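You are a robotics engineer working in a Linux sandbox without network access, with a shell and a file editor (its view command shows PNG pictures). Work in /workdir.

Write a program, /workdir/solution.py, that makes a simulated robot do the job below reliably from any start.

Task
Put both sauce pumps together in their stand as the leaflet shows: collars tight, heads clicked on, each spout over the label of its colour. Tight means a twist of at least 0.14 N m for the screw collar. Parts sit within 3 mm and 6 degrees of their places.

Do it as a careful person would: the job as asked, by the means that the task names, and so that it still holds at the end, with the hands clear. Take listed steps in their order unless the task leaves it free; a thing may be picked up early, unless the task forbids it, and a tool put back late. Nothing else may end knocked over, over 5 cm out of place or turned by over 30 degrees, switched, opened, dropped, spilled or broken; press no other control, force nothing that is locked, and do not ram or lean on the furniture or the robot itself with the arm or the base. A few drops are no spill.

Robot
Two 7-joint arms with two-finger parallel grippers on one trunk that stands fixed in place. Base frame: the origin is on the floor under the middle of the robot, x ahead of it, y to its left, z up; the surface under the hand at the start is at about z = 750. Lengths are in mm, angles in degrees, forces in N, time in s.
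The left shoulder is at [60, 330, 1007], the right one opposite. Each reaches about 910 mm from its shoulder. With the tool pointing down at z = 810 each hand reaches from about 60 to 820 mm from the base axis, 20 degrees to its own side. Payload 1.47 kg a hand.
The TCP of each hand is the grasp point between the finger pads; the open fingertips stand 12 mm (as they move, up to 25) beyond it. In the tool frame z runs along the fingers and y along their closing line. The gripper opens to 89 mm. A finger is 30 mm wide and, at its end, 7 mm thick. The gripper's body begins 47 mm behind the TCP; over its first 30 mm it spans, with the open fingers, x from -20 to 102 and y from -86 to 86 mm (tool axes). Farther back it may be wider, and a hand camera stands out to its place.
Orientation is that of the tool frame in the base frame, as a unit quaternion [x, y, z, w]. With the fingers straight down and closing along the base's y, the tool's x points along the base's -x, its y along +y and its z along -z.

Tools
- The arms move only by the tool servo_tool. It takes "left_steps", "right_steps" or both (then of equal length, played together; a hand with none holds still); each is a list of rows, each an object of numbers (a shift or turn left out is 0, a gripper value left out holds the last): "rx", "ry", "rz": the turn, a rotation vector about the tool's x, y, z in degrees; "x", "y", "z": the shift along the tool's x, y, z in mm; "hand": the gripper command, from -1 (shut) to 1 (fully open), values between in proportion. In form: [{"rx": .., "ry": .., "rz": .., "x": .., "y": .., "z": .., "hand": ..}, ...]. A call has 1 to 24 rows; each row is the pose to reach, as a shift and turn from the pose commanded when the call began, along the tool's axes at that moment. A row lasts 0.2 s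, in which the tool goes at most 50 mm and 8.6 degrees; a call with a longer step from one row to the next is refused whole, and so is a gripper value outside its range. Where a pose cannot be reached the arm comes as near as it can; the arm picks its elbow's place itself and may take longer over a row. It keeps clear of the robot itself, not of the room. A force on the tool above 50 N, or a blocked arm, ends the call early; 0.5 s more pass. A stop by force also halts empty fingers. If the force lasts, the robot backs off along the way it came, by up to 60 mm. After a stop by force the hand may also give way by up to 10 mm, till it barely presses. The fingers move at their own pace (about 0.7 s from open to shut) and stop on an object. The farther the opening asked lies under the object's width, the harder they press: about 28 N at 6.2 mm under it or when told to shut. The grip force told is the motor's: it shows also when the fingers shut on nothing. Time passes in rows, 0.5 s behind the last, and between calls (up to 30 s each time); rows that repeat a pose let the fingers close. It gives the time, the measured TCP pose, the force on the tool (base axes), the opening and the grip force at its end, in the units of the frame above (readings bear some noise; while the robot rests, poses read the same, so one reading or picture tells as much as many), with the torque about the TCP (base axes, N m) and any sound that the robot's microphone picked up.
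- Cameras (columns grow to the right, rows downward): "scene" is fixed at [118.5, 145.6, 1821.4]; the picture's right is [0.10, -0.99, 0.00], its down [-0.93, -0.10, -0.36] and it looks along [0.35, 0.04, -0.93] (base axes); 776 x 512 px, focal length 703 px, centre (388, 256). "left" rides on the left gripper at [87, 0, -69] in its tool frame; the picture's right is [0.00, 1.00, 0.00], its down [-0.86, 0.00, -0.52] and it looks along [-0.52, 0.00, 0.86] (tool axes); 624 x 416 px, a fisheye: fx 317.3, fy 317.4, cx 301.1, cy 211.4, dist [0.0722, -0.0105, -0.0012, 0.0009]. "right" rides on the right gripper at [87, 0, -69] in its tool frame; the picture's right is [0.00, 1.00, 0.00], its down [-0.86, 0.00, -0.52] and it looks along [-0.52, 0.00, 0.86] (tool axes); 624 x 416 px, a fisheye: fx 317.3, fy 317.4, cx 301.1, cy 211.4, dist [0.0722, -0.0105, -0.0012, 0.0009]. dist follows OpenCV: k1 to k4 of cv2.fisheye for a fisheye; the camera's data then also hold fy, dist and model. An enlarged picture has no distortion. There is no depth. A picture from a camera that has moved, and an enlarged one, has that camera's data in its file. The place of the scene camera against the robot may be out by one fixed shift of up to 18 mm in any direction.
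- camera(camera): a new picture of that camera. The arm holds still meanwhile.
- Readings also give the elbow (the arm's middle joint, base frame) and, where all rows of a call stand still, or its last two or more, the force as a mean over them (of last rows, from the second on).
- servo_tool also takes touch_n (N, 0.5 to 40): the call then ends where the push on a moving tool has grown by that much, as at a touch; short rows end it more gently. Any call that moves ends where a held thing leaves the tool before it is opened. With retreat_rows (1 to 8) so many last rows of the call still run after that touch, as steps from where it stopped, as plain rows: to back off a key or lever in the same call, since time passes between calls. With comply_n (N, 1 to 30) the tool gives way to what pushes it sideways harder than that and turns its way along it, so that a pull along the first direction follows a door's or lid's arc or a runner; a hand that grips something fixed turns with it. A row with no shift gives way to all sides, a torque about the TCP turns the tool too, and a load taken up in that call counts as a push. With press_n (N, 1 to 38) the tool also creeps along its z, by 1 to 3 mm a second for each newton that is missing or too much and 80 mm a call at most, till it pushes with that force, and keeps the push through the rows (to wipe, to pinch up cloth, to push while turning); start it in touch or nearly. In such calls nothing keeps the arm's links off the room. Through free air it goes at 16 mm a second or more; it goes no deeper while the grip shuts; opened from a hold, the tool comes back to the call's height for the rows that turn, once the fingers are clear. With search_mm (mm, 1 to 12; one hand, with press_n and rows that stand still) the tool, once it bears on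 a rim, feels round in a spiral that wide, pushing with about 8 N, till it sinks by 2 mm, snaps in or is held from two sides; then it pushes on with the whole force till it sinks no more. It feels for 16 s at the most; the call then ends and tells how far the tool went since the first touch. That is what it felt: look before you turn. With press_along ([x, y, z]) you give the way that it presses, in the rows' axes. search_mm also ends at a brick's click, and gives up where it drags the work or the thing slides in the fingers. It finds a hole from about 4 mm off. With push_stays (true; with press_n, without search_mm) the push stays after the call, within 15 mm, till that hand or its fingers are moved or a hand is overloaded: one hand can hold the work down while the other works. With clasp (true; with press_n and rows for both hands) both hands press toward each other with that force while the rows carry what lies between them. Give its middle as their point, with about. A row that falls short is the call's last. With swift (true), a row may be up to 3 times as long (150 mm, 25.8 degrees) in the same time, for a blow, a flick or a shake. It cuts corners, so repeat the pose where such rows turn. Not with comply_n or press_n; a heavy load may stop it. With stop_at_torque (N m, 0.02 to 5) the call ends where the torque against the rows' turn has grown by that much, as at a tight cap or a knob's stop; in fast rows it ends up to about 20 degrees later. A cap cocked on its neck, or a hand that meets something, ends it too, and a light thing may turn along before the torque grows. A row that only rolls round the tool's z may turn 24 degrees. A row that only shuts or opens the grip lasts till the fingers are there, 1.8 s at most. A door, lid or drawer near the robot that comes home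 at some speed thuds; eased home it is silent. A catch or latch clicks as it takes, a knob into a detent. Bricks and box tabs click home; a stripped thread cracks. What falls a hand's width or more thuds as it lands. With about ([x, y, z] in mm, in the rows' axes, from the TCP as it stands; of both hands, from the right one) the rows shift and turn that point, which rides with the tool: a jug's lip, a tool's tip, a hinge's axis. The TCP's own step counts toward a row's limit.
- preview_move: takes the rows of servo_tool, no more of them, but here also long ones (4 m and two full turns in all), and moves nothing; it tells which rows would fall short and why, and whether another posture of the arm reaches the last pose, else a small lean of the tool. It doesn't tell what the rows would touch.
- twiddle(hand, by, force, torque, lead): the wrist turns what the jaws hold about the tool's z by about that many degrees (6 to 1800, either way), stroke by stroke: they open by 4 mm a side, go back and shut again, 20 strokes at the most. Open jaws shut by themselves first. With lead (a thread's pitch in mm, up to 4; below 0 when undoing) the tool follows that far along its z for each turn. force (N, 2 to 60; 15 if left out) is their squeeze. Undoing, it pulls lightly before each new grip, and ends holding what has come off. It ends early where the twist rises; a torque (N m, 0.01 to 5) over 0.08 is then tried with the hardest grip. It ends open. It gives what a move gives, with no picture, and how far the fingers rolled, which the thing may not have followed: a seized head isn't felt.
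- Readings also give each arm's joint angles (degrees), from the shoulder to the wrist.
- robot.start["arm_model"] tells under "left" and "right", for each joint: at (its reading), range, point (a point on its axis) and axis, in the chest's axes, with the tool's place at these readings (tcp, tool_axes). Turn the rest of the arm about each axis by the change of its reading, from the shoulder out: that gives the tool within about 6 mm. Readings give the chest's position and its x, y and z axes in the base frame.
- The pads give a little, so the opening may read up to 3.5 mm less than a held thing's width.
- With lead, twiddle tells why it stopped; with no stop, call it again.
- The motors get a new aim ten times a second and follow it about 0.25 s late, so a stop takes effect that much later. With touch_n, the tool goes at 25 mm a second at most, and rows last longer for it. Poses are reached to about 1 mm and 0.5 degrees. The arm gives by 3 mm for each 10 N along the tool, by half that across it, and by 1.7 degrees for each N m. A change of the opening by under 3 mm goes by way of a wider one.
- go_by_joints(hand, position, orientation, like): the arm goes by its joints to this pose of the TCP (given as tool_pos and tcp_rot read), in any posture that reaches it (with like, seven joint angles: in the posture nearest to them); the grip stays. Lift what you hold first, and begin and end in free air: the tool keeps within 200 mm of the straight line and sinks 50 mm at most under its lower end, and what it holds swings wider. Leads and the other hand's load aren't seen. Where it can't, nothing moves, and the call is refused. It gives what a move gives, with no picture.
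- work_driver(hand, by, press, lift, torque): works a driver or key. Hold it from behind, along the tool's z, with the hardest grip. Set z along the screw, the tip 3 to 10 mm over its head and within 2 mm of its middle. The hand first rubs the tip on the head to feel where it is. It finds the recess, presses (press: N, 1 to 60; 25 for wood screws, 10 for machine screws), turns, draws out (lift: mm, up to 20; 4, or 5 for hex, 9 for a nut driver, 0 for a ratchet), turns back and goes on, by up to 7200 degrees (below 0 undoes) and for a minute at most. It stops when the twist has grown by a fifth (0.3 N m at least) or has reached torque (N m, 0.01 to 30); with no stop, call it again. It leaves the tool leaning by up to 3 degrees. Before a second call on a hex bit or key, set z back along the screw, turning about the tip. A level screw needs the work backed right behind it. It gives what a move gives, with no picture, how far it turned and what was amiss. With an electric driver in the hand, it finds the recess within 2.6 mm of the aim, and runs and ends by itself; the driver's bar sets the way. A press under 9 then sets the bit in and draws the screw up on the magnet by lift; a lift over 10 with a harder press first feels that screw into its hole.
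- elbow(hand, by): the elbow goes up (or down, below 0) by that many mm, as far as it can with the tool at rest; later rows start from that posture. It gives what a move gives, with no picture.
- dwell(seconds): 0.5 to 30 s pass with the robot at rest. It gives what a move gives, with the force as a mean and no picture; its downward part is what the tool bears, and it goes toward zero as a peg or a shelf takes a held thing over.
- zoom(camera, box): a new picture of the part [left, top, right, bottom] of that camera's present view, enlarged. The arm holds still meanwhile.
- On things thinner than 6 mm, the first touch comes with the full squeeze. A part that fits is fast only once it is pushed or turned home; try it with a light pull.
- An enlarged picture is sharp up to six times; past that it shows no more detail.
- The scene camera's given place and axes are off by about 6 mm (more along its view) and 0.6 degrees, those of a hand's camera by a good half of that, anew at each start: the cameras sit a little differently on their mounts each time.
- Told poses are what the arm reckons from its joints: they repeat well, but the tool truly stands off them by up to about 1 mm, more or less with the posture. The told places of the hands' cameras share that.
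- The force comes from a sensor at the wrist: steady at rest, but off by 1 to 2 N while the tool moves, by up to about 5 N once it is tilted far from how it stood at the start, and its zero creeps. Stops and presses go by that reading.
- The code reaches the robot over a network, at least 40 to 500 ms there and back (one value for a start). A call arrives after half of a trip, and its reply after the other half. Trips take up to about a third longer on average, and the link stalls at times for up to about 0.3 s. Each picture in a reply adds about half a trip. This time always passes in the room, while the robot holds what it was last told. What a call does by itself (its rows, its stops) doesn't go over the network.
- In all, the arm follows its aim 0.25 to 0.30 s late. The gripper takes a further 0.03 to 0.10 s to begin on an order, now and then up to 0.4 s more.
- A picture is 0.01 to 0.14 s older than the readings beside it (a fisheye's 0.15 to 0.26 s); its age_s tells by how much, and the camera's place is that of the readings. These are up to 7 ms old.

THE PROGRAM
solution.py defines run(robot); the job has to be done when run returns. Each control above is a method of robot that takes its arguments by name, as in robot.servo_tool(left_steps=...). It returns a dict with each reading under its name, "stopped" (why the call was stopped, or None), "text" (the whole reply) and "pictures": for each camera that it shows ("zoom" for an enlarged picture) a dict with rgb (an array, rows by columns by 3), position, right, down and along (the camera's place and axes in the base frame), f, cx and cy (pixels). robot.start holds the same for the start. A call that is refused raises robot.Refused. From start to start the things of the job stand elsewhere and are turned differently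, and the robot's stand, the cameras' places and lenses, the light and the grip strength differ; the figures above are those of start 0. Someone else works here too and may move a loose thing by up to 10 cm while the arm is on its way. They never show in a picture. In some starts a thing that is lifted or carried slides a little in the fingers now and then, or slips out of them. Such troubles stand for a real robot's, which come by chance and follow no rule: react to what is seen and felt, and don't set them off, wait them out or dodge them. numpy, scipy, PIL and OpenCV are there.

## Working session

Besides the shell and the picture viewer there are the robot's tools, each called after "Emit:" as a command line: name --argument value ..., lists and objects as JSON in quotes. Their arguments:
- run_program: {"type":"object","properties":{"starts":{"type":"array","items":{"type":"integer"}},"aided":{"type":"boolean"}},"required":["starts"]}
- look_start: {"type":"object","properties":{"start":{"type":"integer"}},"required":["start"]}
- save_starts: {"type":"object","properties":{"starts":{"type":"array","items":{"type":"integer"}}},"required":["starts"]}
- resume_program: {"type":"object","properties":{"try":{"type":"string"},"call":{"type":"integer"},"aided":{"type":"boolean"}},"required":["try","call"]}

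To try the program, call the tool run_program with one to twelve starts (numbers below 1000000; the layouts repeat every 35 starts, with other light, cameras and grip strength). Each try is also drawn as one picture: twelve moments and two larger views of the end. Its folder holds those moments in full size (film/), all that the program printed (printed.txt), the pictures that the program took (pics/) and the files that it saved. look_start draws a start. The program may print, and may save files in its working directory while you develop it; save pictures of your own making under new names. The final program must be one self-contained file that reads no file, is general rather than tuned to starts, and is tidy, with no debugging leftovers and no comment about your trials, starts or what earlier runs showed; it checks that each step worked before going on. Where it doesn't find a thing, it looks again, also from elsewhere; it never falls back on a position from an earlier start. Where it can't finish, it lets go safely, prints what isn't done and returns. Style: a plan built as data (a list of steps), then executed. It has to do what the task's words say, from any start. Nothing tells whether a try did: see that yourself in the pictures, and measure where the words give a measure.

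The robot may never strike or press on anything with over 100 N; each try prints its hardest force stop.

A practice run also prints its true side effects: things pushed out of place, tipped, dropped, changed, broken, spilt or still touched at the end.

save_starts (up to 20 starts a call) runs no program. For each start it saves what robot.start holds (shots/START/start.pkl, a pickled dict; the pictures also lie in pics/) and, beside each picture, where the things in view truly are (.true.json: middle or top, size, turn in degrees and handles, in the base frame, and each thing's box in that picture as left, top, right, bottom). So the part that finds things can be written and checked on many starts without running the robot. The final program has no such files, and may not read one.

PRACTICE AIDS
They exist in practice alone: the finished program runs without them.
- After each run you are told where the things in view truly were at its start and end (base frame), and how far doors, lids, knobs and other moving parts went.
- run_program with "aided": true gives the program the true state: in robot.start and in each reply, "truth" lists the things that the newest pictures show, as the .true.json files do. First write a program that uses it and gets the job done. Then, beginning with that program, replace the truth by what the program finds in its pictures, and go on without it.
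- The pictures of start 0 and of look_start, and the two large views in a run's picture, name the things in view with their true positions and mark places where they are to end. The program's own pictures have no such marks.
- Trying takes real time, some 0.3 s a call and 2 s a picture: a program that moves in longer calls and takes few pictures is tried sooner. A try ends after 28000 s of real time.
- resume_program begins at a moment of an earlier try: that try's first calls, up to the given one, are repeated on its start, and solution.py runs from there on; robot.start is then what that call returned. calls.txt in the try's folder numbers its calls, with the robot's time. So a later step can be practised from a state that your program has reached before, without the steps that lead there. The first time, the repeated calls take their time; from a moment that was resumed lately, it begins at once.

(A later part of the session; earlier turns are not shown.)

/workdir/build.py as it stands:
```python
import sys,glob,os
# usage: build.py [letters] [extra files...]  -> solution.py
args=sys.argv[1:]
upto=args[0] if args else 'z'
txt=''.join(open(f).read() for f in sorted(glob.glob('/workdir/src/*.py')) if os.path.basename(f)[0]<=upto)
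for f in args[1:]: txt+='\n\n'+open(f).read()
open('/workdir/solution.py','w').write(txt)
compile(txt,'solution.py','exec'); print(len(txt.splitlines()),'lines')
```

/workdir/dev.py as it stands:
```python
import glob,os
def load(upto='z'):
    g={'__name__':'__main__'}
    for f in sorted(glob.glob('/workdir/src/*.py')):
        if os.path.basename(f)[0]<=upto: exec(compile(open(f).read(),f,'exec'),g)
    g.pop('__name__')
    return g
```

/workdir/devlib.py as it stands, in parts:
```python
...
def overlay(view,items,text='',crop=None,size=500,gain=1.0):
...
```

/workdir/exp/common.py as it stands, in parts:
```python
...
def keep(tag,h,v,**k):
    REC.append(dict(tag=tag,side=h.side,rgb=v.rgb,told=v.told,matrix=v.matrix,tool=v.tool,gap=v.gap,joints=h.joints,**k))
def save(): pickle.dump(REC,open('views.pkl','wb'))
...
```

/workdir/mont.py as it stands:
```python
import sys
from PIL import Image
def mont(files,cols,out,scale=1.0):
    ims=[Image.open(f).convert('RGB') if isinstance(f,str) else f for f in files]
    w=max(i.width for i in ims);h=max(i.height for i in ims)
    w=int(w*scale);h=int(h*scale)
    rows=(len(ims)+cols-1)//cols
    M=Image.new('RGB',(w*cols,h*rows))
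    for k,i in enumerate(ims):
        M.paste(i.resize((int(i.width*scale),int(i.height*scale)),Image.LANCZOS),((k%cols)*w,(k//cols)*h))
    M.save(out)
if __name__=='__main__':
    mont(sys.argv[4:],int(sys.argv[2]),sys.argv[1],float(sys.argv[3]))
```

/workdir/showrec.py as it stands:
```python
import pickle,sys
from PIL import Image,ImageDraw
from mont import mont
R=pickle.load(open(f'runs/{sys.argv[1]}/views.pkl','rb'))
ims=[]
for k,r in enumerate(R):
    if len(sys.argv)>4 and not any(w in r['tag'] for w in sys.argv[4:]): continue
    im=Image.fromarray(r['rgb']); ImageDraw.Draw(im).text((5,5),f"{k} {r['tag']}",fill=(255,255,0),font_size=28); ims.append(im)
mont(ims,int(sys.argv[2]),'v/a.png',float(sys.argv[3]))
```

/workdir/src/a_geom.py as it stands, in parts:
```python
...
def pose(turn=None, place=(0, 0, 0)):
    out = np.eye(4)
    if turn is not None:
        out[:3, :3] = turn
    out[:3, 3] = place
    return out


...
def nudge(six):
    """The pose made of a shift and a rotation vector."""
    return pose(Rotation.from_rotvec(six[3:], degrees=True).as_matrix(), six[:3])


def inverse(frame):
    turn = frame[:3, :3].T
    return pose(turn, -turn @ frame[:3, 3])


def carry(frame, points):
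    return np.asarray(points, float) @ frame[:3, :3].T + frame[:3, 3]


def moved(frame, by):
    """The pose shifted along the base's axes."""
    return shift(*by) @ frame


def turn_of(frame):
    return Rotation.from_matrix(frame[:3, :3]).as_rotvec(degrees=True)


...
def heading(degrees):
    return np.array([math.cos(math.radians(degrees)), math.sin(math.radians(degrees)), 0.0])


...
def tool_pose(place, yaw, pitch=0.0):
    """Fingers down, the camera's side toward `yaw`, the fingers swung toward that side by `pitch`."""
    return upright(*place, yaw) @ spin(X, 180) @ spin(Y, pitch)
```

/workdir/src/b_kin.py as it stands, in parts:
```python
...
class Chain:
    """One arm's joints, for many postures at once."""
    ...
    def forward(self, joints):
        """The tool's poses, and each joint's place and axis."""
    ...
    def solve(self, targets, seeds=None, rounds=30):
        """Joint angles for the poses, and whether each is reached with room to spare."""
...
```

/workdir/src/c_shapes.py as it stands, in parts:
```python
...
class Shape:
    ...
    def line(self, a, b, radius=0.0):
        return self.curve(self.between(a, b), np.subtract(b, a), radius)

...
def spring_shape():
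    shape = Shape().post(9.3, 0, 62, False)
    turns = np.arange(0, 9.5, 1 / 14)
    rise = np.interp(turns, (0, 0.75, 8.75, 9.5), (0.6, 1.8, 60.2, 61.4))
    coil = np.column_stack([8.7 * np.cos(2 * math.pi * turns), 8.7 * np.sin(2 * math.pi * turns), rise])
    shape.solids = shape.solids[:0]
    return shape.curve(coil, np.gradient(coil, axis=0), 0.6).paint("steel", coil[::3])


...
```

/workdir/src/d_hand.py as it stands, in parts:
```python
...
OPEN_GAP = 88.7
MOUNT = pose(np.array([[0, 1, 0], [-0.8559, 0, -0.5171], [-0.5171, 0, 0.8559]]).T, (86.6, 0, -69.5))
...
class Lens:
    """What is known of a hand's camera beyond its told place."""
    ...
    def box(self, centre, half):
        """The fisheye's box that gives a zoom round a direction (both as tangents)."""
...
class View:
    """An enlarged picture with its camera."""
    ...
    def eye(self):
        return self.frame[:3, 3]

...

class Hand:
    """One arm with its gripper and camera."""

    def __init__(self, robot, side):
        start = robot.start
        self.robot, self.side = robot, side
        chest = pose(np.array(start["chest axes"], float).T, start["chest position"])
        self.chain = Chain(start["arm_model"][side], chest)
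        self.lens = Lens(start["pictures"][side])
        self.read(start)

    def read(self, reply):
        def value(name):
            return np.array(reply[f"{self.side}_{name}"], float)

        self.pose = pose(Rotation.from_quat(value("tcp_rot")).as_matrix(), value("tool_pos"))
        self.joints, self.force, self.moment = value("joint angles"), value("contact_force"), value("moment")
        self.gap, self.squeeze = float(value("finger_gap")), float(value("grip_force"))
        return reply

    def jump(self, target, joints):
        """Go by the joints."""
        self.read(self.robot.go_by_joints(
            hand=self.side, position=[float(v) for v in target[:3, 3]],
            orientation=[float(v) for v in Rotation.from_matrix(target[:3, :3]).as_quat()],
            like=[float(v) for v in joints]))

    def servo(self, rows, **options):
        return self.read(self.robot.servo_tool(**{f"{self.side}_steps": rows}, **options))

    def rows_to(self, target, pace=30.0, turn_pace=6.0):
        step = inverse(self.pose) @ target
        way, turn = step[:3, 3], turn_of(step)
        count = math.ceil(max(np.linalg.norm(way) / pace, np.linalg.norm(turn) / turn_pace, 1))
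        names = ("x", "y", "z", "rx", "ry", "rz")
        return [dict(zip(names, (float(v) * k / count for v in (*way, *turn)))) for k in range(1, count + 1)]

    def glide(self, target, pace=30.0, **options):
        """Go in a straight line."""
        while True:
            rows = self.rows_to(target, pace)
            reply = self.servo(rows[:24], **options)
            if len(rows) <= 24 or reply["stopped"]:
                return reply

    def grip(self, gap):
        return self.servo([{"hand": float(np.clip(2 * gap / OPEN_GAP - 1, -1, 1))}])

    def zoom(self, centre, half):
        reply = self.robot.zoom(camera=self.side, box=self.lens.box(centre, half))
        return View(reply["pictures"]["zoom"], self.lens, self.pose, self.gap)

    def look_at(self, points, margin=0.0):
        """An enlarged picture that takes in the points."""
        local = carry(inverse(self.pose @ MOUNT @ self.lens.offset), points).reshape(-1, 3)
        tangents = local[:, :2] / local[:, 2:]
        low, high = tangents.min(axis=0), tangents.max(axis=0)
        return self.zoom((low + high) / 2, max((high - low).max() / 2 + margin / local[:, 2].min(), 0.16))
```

View /workdir/v/a.png

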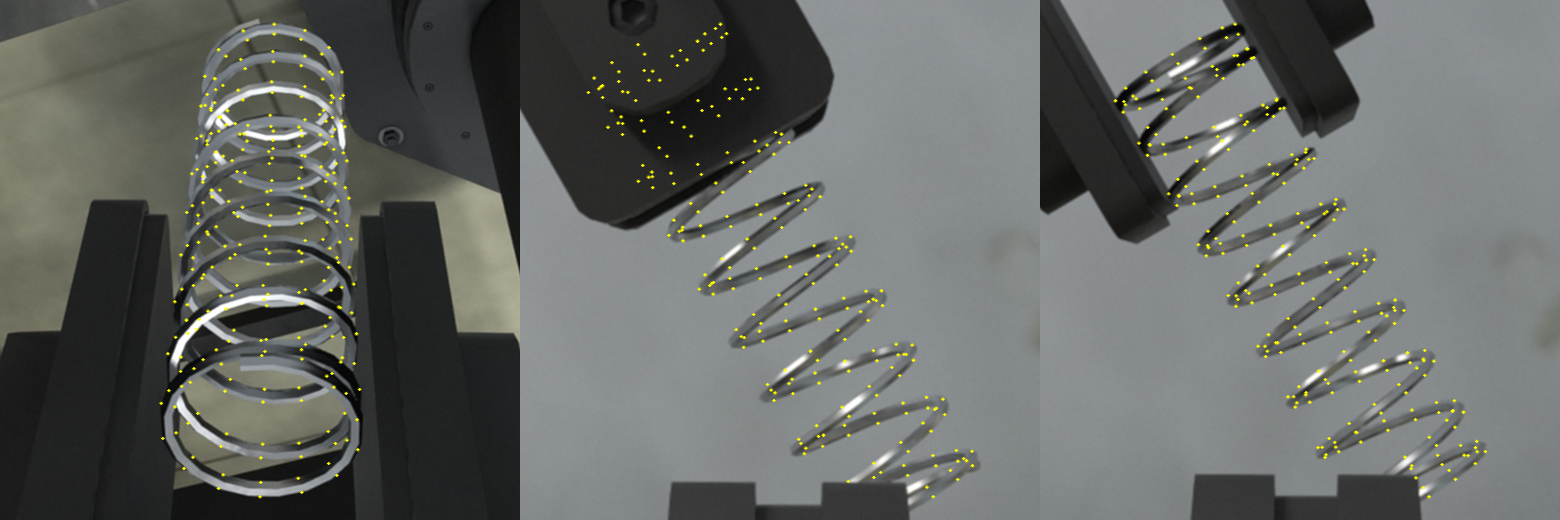

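```bash
cd /workdir && python3 - <<'EOF'
s=open('src/d_hand.py').read()
head=s[:s.index('class Hand:')]
head+='''class Hand:
    """One arm with its gripper and camera."""

    def __init__(self, robot, side):
        start = robot.start
        self.robot, self.side, self.outward = robot, side, 1 if side == "left" else -1
        chest = pose(np.array(start["chest axes"], float).T, start["chest position"])
        self.chain = Chain(start["arm_model"][side], chest)
        self.lens = Lens(start["pictures"][side])
        self.read(start)

    def read(self, reply):
        def value(name):
            return np.array(reply[f"{self.side}_{name}"], float)

        self.pose = pose(Rotation.from_quat(value("tcp_rot")).as_matrix(), value("tool_pos"))
        self.joints, self.force, self.moment = value("joint angles"), value("contact_force"), value("moment")
        self.gap, self.squeeze = float(value("finger_gap")), float(value("grip_force"))
        return reply

    def bearing(self, place):
        """The direction and level distance of a place from the shoulder."""
        x, y = place[:2] - self.chain.shoulder[:2]
        return math.degrees(math.atan2(y, x)), math.hypot(x, y)

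    def servo(self, rows, **options):
        return self.read(self.robot.servo_tool(**{f"{self.side}_steps": rows}, **options))

    def rest(self, seconds=0.5):
        return self.read(self.robot.dwell(seconds=seconds))

    def grip(self, gap):
        return self.servo([{"hand": float(np.clip(2 * gap / OPEN_GAP - 1, -1, 1))}])

    def follow(self, path, **options):
        """Go through poses that lie a row apart."""
        for first in range(0, len(path), 24):
            steps = inverse(self.pose) @ np.array(path[first:first + 24])
            rows = [dict(zip(ROW, map(float, (*step[:3, 3], *turn_of(step))))) for step in steps]
            reply = self.servo(rows, **options)
            if reply["stopped"]:
                break
        return reply

    def glide(self, target, pace=30.0, **options):
        """Go in a straight line."""
        return self.follow(straight(self.pose, target, pace), **options)

    def arc(self, joints, pace):
        """The poses, a row apart, on the way that turns all joints evenly."""
        frames = self.chain.forward(np.linspace(self.joints, joints, 160))[0]
        frames[:, :3, 3] += np.outer(np.linspace(1, 0, 160), self.pose[:3, 3] - frames[0, :3, 3])
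        turns = Rotation.from_matrix(frames[:, :3, :3])
        effort = np.maximum(np.linalg.norm(np.diff(frames[:, :3, 3], axis=0), axis=1) / pace,
                            np.degrees((turns[:-1].inv() * turns[1:]).magnitude()) / TURN_PACE)
        marks = np.linspace(0, effort.sum(), math.ceil(effort.sum()) + 2)[1:]
        return frames[np.minimum(np.searchsorted(np.cumsum(effort), marks) + 1, 159)]

    def jump(self, target, joints):
        """Go by the joints."""
        return self.read(self.robot.go_by_joints(
            hand=self.side, position=[float(v) for v in target[:3, 3]],
            orientation=[float(v) for v in Rotation.from_matrix(target[:3, :3]).as_quat()],
            like=[float(v) for v in joints]))

    def zoom(self, centre, half):
        reply = self.robot.zoom(camera=self.side, box=self.lens.box(centre, half))
        return View(reply["pictures"]["zoom"], self.lens, self.pose, self.gap)

    def look_at(self, points, margin=0.0):
        """An enlarged picture that takes in the points."""
        local = carry(inverse(self.pose @ MOUNT @ self.lens.offset), points).reshape(-1, 3)
        tangents = local[:, :2] / local[:, 2:]
        low, high = tangents.min(axis=0), tangents.max(axis=0)
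        return self.zoom((low + high) / 2, max((high - low).max() / 2 + margin / local[:, 2].min(), 0.16))


ROW = ("x", "y", "z", "rx", "ry", "rz")
TURN_PACE = 7.0


def straight(start, target, pace):
    """The poses, a row apart, on the straight way between two."""
    step = inverse(start) @ target
    six = np.array([*step[:3, 3], *turn_of(step)])
    count = math.ceil(max(np.linalg.norm(six[:3]) / pace, np.linalg.norm(six[3:]) / TURN_PACE, 1))
    return [start @ nudge(six * k / count) for k in range(1, count + 1)]


def camera_pose(eye, yaw, pitch):
    """The tool's pose that puts the camera at the eye."""
    tool = tool_pose((0, 0, 0), yaw, pitch)
    return moved(tool, eye - (tool @ MOUNT)[:3, 3])
'''
open('src/d_hand.py','w').write(head)
EOF
sed -i 's/0.6).paint("steel", coil/0.63).paint("steel", coil/' src/c_shapes.py
cat > exp/collect2.py <<'EOF'
from scipy import spatial
def run(robot):
  try:
    t0=time.time()
    H={s:Hand(robot,s) for s in ('left','right')}
    TR=list(robot.start['truth'])
    def travel(h,T,q):
        path=h.arc(q,45)
        r=h.follow(path); 
        d=np.abs(h.joints-q).max()
        print(h.side,T[:3,3],'rows',len(path),'low',path[:,2,3].min().round(),'miss',(h.pose[:3,3]-T[:3,3]),'dq',(h.joints-q),r['clock'],r['stopped'])
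        if d>20: h.jump(T,q); print('  jumped',h.joints-q)
        h.rest()
    def park(h):
        T=tool_pose(h.chain.shoulder+330*heading(h.outward*55)+[0,0,110],h.outward*55-h.outward*90); q,ok=h.chain.solve(T); travel(h,T,q[0])
    for h in H.values():
        T=h.pose.copy(); T[2,3]=max(T[2,3],1080); h.glide(T); h.grip(0)
    for h in H.values(): park(h)
    grid=[np.array([320+165*i,190*(j+i%2/2),1120.]) for i in range(-2,4) for j in range(-4,6)]
    near=lambda p:min(H.values(),key=lambda h:h.bearing(p)[1])
    def visit(st):
        for h in H.values():
            mine=[p for p in st if near(p) is h]; k=0
            while mine:
                p=min(mine,key=lambda p:np.linalg.norm(p-h.pose[:3,3])); mine=[m for m in mine if m is not p]
                az,r=h.bearing(p); k+=1; sg=1 if k//2%2 else -1
                Ts=[camera_pose(p,az+sg*a,pi) for a,pi in ((60,25),(90,20),(120,15),(40,25),(20,30),(0,35),(0,45))]
                q,ok=h.chain.solve(Ts)
                ok&=np.array([h.bearing(carry(T,[0,0,-330]))[1]>230 for T in Ts])
                if not ok.any(): print('skip',p); continue
                i=ok.argmax(); travel(h,Ts[i],q[i])
                rep=robot.zoom(camera=h.side,box=h.lens.box((0,-.2),.8)); keep('survey',h,View(rep['pictures']['zoom'],h.lens,h.pose,h.gap),option=i,round=rnd)
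                TR.extend(rep.get('truth',[]))
            if k: park(h)
    first=[p for p in grid if p[0]>250 and near(p).bearing(p)[1]<470 and -520<p[1]<620]
    rnd=0; visit(first)
    P=np.array([t['centre'][:2] for t in TR if any(w in t['name'] for w in ('pump','sauce jar','lid','ball','collar'))])
    eq=spatial.ConvexHull(P).equations
    second=[p for p in grid if not any(p is f for f in first) and (eq[:,:2]@p[:2]+eq[:,2]).max()<60 and near(p).bearing(p)[1]>250]
    rnd=1; visit(second)
    print(len(first),len(second),time.time()-t0)
    out=[]
    for t in TR:
        if not any(o['name']==t['name'] and o['centre']==t['centre'] for o in out): out.append(t)
    pickle.dump(out,open('truth.pkl','wb'))
  finally: save()
EOF
python3 build.py d exp/common.py exp/collect2.py
```

```text
617 lines
```

Emit:
run_program --starts '[35,55]' --aided true

```text
start 35: the program ran to its end; ended at 147 s after 80 calls; force stops 0; side effects: none; picture: runs/015_start35/film.png
truly, at the start (base frame, mm): pump stand middle [498.0, 236.0, 774.0], turned 28.0 degrees; sauce jar middle [636.0, 614.0, 802.0], turned -111.0 degrees; jar lid middle [486.0, 565.0, 767.0], turned -14.0 degrees; pump barrel middle [661.0, 103.0, 803.0], turned -66.0 degrees; valve ball middle [572.0, -59.0, 765.0], turned -108.0 degrees; pump spring middle [504.0, 103.0, 781.0], turned 22.0 degrees; pump plunger middle [734.0, -22.0, 784.0], turned 58.0 degrees; sauce jar middle [627.0, 459.0, 802.0], turned 79.0 degrees; jar lid middle [455.0, 401.0, 765.0], turned -70.0 degrees; pump barrel middle [469.0, -88.0, 811.0], turned -165.0 degrees; valve ball middle [649.0, -219.0, 757.0], turned -136.0 degrees; pump spring middle [606.0, -240.0, 781.0], turned 132.0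 degrees; pump plunger middle [684.0, -210.0, 758.0], turned 41.0 degrees; screw collar middle [553.0, 69.0, 763.0], turned 107.0 degrees; red pump head middle [486.0, -13.0, 770.0], turned 113.0 degrees; screw collar middle [555.0, -125.0, 766.0], turned -14.0 degrees
truly, at the end (base frame, mm): pump stand middle [498.0, 236.0, 774.0], turned 28.0 degrees; sauce jar middle [636.0, 614.0, 802.0], turned -111.0 degrees; jar lid middle [486.0, 565.0, 767.0], turned -14.0 degrees; pump barrel middle [661.0, 103.0, 803.0], turned -66.0 degrees; valve ball middle [572.0, -59.0, 765.0], turned -108.0 degrees; pump spring middle [504.0, 103.0, 781.0], turned 22.0 degrees; pump plunger middle [734.0, -22.0, 784.0], turned 58.0 degrees; sauce jar middle [627.0, 459.0, 802.0], turned 79.0 degrees; jar lid middle [455.0, 401.0, 765.0], turned -70.0 degrees; pump barrel middle [469.0, -88.0, 811.0], turned -165.0 degrees; valve ball middle [649.0, -219.0, 757.0], turned -136.0 degrees; pump spring middle [606.0, -240.0, 781.0], turned 132.0 degrees; pump plunger middle [684.0, -210.0, 758.0], turned 41.0 degrees; screw collar middle [553.0, 69.0, 763.0], turned 107.0 degrees; red pump head middle [486.0, -13.0, 770.0], turned 113.0 degrees; screw collar middle [555.0, -125.0, 766.0], turned -14.0 degrees
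ght [ 303.95 -333.58 1020.41] rows 18 low 1020.0 miss [ 0.65 -0.72 -0.71] dq [-76.4  -34.37  43.25  -0.92  55.53   4.4  -61.24] 54.1 None
  jumped [-0.1   0.23  0.05 -0.02  0.13 -0.1   0.16]
right [ 318.51 -239.09 1020.41] rows 26 low 999.0 miss [-0.81 -0.31 -0.51] dq [ 72.52 -32.54 -45.87  -0.38 -55.09   2.78  55.93] 64.3 None
  jumped [ 1.92 -0.04 -1.37  0.12 -0.89 -0.52  1.03]
right [ 465.04 -329.87 1020.41] rows 5 low 1020.0 miss [ 0.06 -0.63 -0.61] dq [ 7.85  0.11 -7.04 -0.03 -2.46 -0.72  1.91] 69.6 None
right [ 475.51 -426.81 1020.41] rows 23 low 1001.0 miss [ 0.49  0.21 -0.11] dq [-32.53  -2.76  29.15   0.93   9.55  -3.82  -7.28] 76.1 None
  jumped [-0.63 -0.06  0.65  0.03  0.15 -0.12 -0.08]
right [ 271.39    7.05 1020.41] rows 13 low 1020.0 miss [ 0.21 -0.05  0.79] dq [-35.91  -4.18  31.04   0.87  13.91  -4.48 -11.67] 82.1 None
  jumped [-3.01  0.02  2.64  0.07  0.91 -0.48 -0.87]
right [ 249.28 -600.12 1117.  ] rows 18 low 1025.0 miss [-1.48  0.42 -0.1 ] dq [ 92.19 -34.95 -44.1   -4.53 -42.1   24.07  48.49] 89.9 None
  jumped [ 2.99 -0.05 -1.8  -0.03 -1.2  -0.03  1.29]
left [ 611.23  600.16 1020.41] rows 10 low 1020.0 miss [-0.43  1.04  1.39] dq [ 7.44  0.48 -9.47 -0.75  3.48  1.73 -1.87] 97.0 None
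left [ 629.11  335.55 1020.41] rows 18 low 1002.0 miss [ 1.09  0.55 -0.71] dq [ 14.37   0.65 -16.03   0.07   3.59  -1.14  -2.31] 103.3 None
left [ 616.27  154.3  1020.41] rows 6 low 1019.0 miss [ 0.73 -0.4   0.39] dq [ 6.27  0.39 -7.13 -0.41  1.89 -0.18 -1.02] 106.6 None
left [ 484.11  144.11 1020.41] rows 22 low 1007.0 miss [ 0.59  0.29 -0.71] dq [ 6.73 -0.21 -6.57  0.44 -0.59 -0.84  0.41] 112.9 None
left [ 249.28  600.52 1117.  ] rows 14 low 1027.0 miss [2.62 0.58 1.  ] dq [ 38.7   -4.14 -26.5   -0.82 -13.81   2.17  14.99] 118.4 None
  jumped [ 2.9  -0.04 -1.9   0.18 -1.01 -0.23  1.39]
right [ 442.94  -69.65 1020.41] rows 16 low 1020.0 miss [ 1.26 -1.35 -2.51] dq [-86.9  -31.78  71.47   0.69  45.38  -3.23 -34.73] 125.0 None
  jumped [-3.   -0.08  2.87  0.09  0.58 -0.23 -0.43]
right [ 649.32  -49.11 1020.41] rows 20 low 1016.0 miss [ 0.48 -0.19  0.09] dq [-2.86  0.08  4.33 -0.09 -2.81 -0.52  1.46] 134.4 None
right [ 635.91 -237.05 1020.41] rows 6 low 1020.0 miss [ 0.69  0.65 -1.31] dq [ 1.34  0.3  -1.47 -0.23  0.5   0.23 -0.48] 138.3 None
right [ 249.28 -600.12 1117.  ] rows 14 low 1030.0 miss [-0.18 -0.08 -1.  ] dq [ 29.19  -2.65 -20.7   -0.13 -10.1    1.17  11.29] 143.8 None
  jumped [ 2.99 -0.15 -2.2   0.07 -1.1  -0.03  1.09]
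10 7 120.31505799293518

start 55: the program ran to its end; ended at 141 s after 80 calls; force stops 0; side effects: none; picture: runs/015_start55/film.png
truly, at the start (base frame, mm): pump stand middle [371.0, 465.0, 774.0], turned 54.0 degrees; sauce jar middle [21.0, 730.0, 802.0], turned 176.0 degrees; jar lid middle [245.0, 900.0, 759.0], turned -152.0 degrees; pump barrel middle [639.0, 450.0, 803.0], turned 173.0 degrees; valve ball middle [542.0, 306.0, 765.0], turned 136.0 degrees; pump spring middle [480.0, 234.0, 789.0], turned -22.0 degrees; pump plunger middle [328.0, 613.0, 784.0], turned 20.0 degrees; sauce jar middle [258.0, 711.0, 802.0], turned 52.0 degrees; jar lid middle [175.0, 585.0, 765.0], turned 110.0 degrees; pump barrel middle [761.0, 236.0, 803.0], turned 49.0 degrees; valve ball middle [520.0, 396.0, 765.0], turned -163.0 degrees; pump spring middle [443.0, 255.0, 789.0], turned 175.0 degrees; pump plunger middle [708.0, 335.0, 792.0], turned -6.0 degrees; screw collar middle [488.0, 580.0, 758.0], turned -147.0 degrees; red pump head middle [398.0, 318.0, 770.0], turned -64.0 degrees; screw collar middle [714.0, 186.0, 758.0], turned -62.0 degrees
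truly, at the end (base frame, mm): pump stand middle [371.0, 465.0, 774.0], turned 54.0 degrees; sauce jar middle [21.0, 730.0, 802.0], turned 176.0 degrees; jar lid middle [245.0, 900.0, 759.0], turned -152.0 degrees; pump barrel middle [639.0, 450.0, 803.0], turned 173.0 degrees; valve ball middle [542.0, 306.0, 765.0], turned 136.0 degrees; pump spring middle [480.0, 234.0, 789.0], turned -22.0 degrees; pump plunger middle [328.0, 613.0, 784.0], turned 20.0 degrees; sauce jar middle [258.0, 711.0, 802.0], turned 52.0 degrees; jar lid middle [175.0, 585.0, 765.0], turned 110.0 degrees; pump barrel middle [761.0, 236.0, 803.0], turned 49.0 degrees; valve ball middle [520.0, 396.0, 765.0], turned -163.0 degrees; pump spring middle [443.0, 255.0, 789.0], turned 175.0 degrees; pump plunger middle [708.0, 335.0, 792.0], turned -6.0 degrees; screw collar middle [488.0, 580.0, 758.0], turned -147.0 degrees; red pump head middle [398.0, 318.0, 770.0], turned -64.0 degrees; screw collar middle [714.0, 186.0, 758.0], turned -62.0 degrees
[-0.85 -1.54 -0.2 ] dq [ 19.39  -1.83 -13.9    0.46  -6.49   0.17   7.71] 51.5 None
right [ 303.92 -333.59 1020.41] rows 18 low 1020.0 miss [-1.62  0.09  0.09] dq [-75.63 -34.68  42.85  -0.6   55.24   4.49 -61.36] 56.9 None
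  jumped [ 0.17 -0.08 -0.05  0.1  -0.06  0.09  0.04]
right [ 318.54 -239.09 1020.41] rows 26 low 999.0 miss [-0.94 -0.01 -0.41] dq [ 72.93 -32.45 -45.77  -0.47 -55.38   3.18  55.94] 67.0 None
  jumped [ 1.73 -0.15 -1.17  0.13 -0.98 -0.52  0.94]
right [ 465.06 -329.88 1020.41] rows 5 low 1020.0 miss [ 0.64 -1.02 -0.51] dq [ 7.66 -0.08 -7.04  0.26 -2.15 -1.12  1.62] 72.3 None
right [ 475.5  -426.81 1020.41] rows 23 low 1001.0 miss [-0.1  -0.29  0.49] dq [-31.54  -2.35  28.15   0.54   9.26  -3.03  -7.6 ] 78.8 None
  jumped [-0.64 -0.15  0.55  0.24  0.16 -0.23 -0.2 ]
right [ 271.39    7.03 1020.41] rows 13 low 1020.0 miss [0.01 0.17 0.19] dq [-36.01  -4.11  31.24   0.81  14.02  -4.38 -11.48] 84.8 None
  jumped [-3.41 -0.21  3.04  0.21  1.02 -0.48 -0.78]
right [ 249.31 -600.3  1117.  ] rows 18 low 1026.0 miss [-0.51  0.2   0.4 ] dq [ 92.13 -34.44 -44.2   -4.72 -42.1   23.97  48.3 ] 91.9 None
  jumped [ 2.73  0.06 -2.   -0.12 -0.8   0.07  1.  ]
left [ 107.37  653.01 1020.41] rows 9 low 1020.0 miss [-0.47  0.79  0.29] dq [ 42.08  -8.27 -33.29   1.08 -24.7   -6.2   22.15] 98.1 None
  jumped [ 4.08 -0.07 -3.39  0.18 -1.9  -1.    1.85]
left [  35.92  742.57 1020.41] rows 23 low 1004.0 miss [ 0.48  0.13 -0.21] dq [-56.37 -10.92  48.34   1.18  24.61  -5.74 -20.16] 106.2 None
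  jumped [ 1.13 -0.12 -1.16  0.18 -0.29 -0.04  0.44]
left [ 192.47  823.25 1020.41] rows 5 low 1020.0 miss [-0.37 -0.15  0.59] dq [-5.33  0.06  5.27 -0.3   0.19  0.36 -0.45] 112.1 None
left [ 270.9   761.01 1020.41] rows 23 low 1002.0 miss [ 0.8   0.39 -1.71] dq [ 7.69  0.02 -7.17  0.19 -0.94 -0.66  0.63] 119.5 None
left [ 439.39  683.22 1020.41] rows 6 low 1019.0 miss [-0.19 -0.12  1.49] dq [-1.99 -0.26  1.93  0.03 -0.02 -0.03  0.04] 122.6 None
left [ 629.12  335.55 1020.41] rows 16 low 1003.0 miss [-0.12  0.55  0.19] dq [-21.65   1.02  24.17  -0.51  -5.3    2.27   3.18] 127.7 None
  jumped [-0.35 -0.08  0.37 -0.01  0.2   0.07 -0.22]
left [ 616.29  154.28 1020.41] rows 6 low 1020.0 miss [ 0.31  0.12 -0.21] dq [-7.44  0.27  8.57 -0.21 -2.4   0.93  1.57] 132.2 None
left [ 249.05  600.34 1117.  ] rows 17 low 1029.0 miss [-0.35  0.16 -0.9 ] dq [ 44.29  -6.63 -30.2   -0.34 -16.39   2.77  18.01] 137.8 None
  jumped [ 2.69 -0.03 -2.1   0.16 -0.79 -0.13  0.91]
10 7 120.85066843032837
```

```bash
cd /workdir
python3 showrec.py 015_start35 6 0.42
```

```text
(no output)
```

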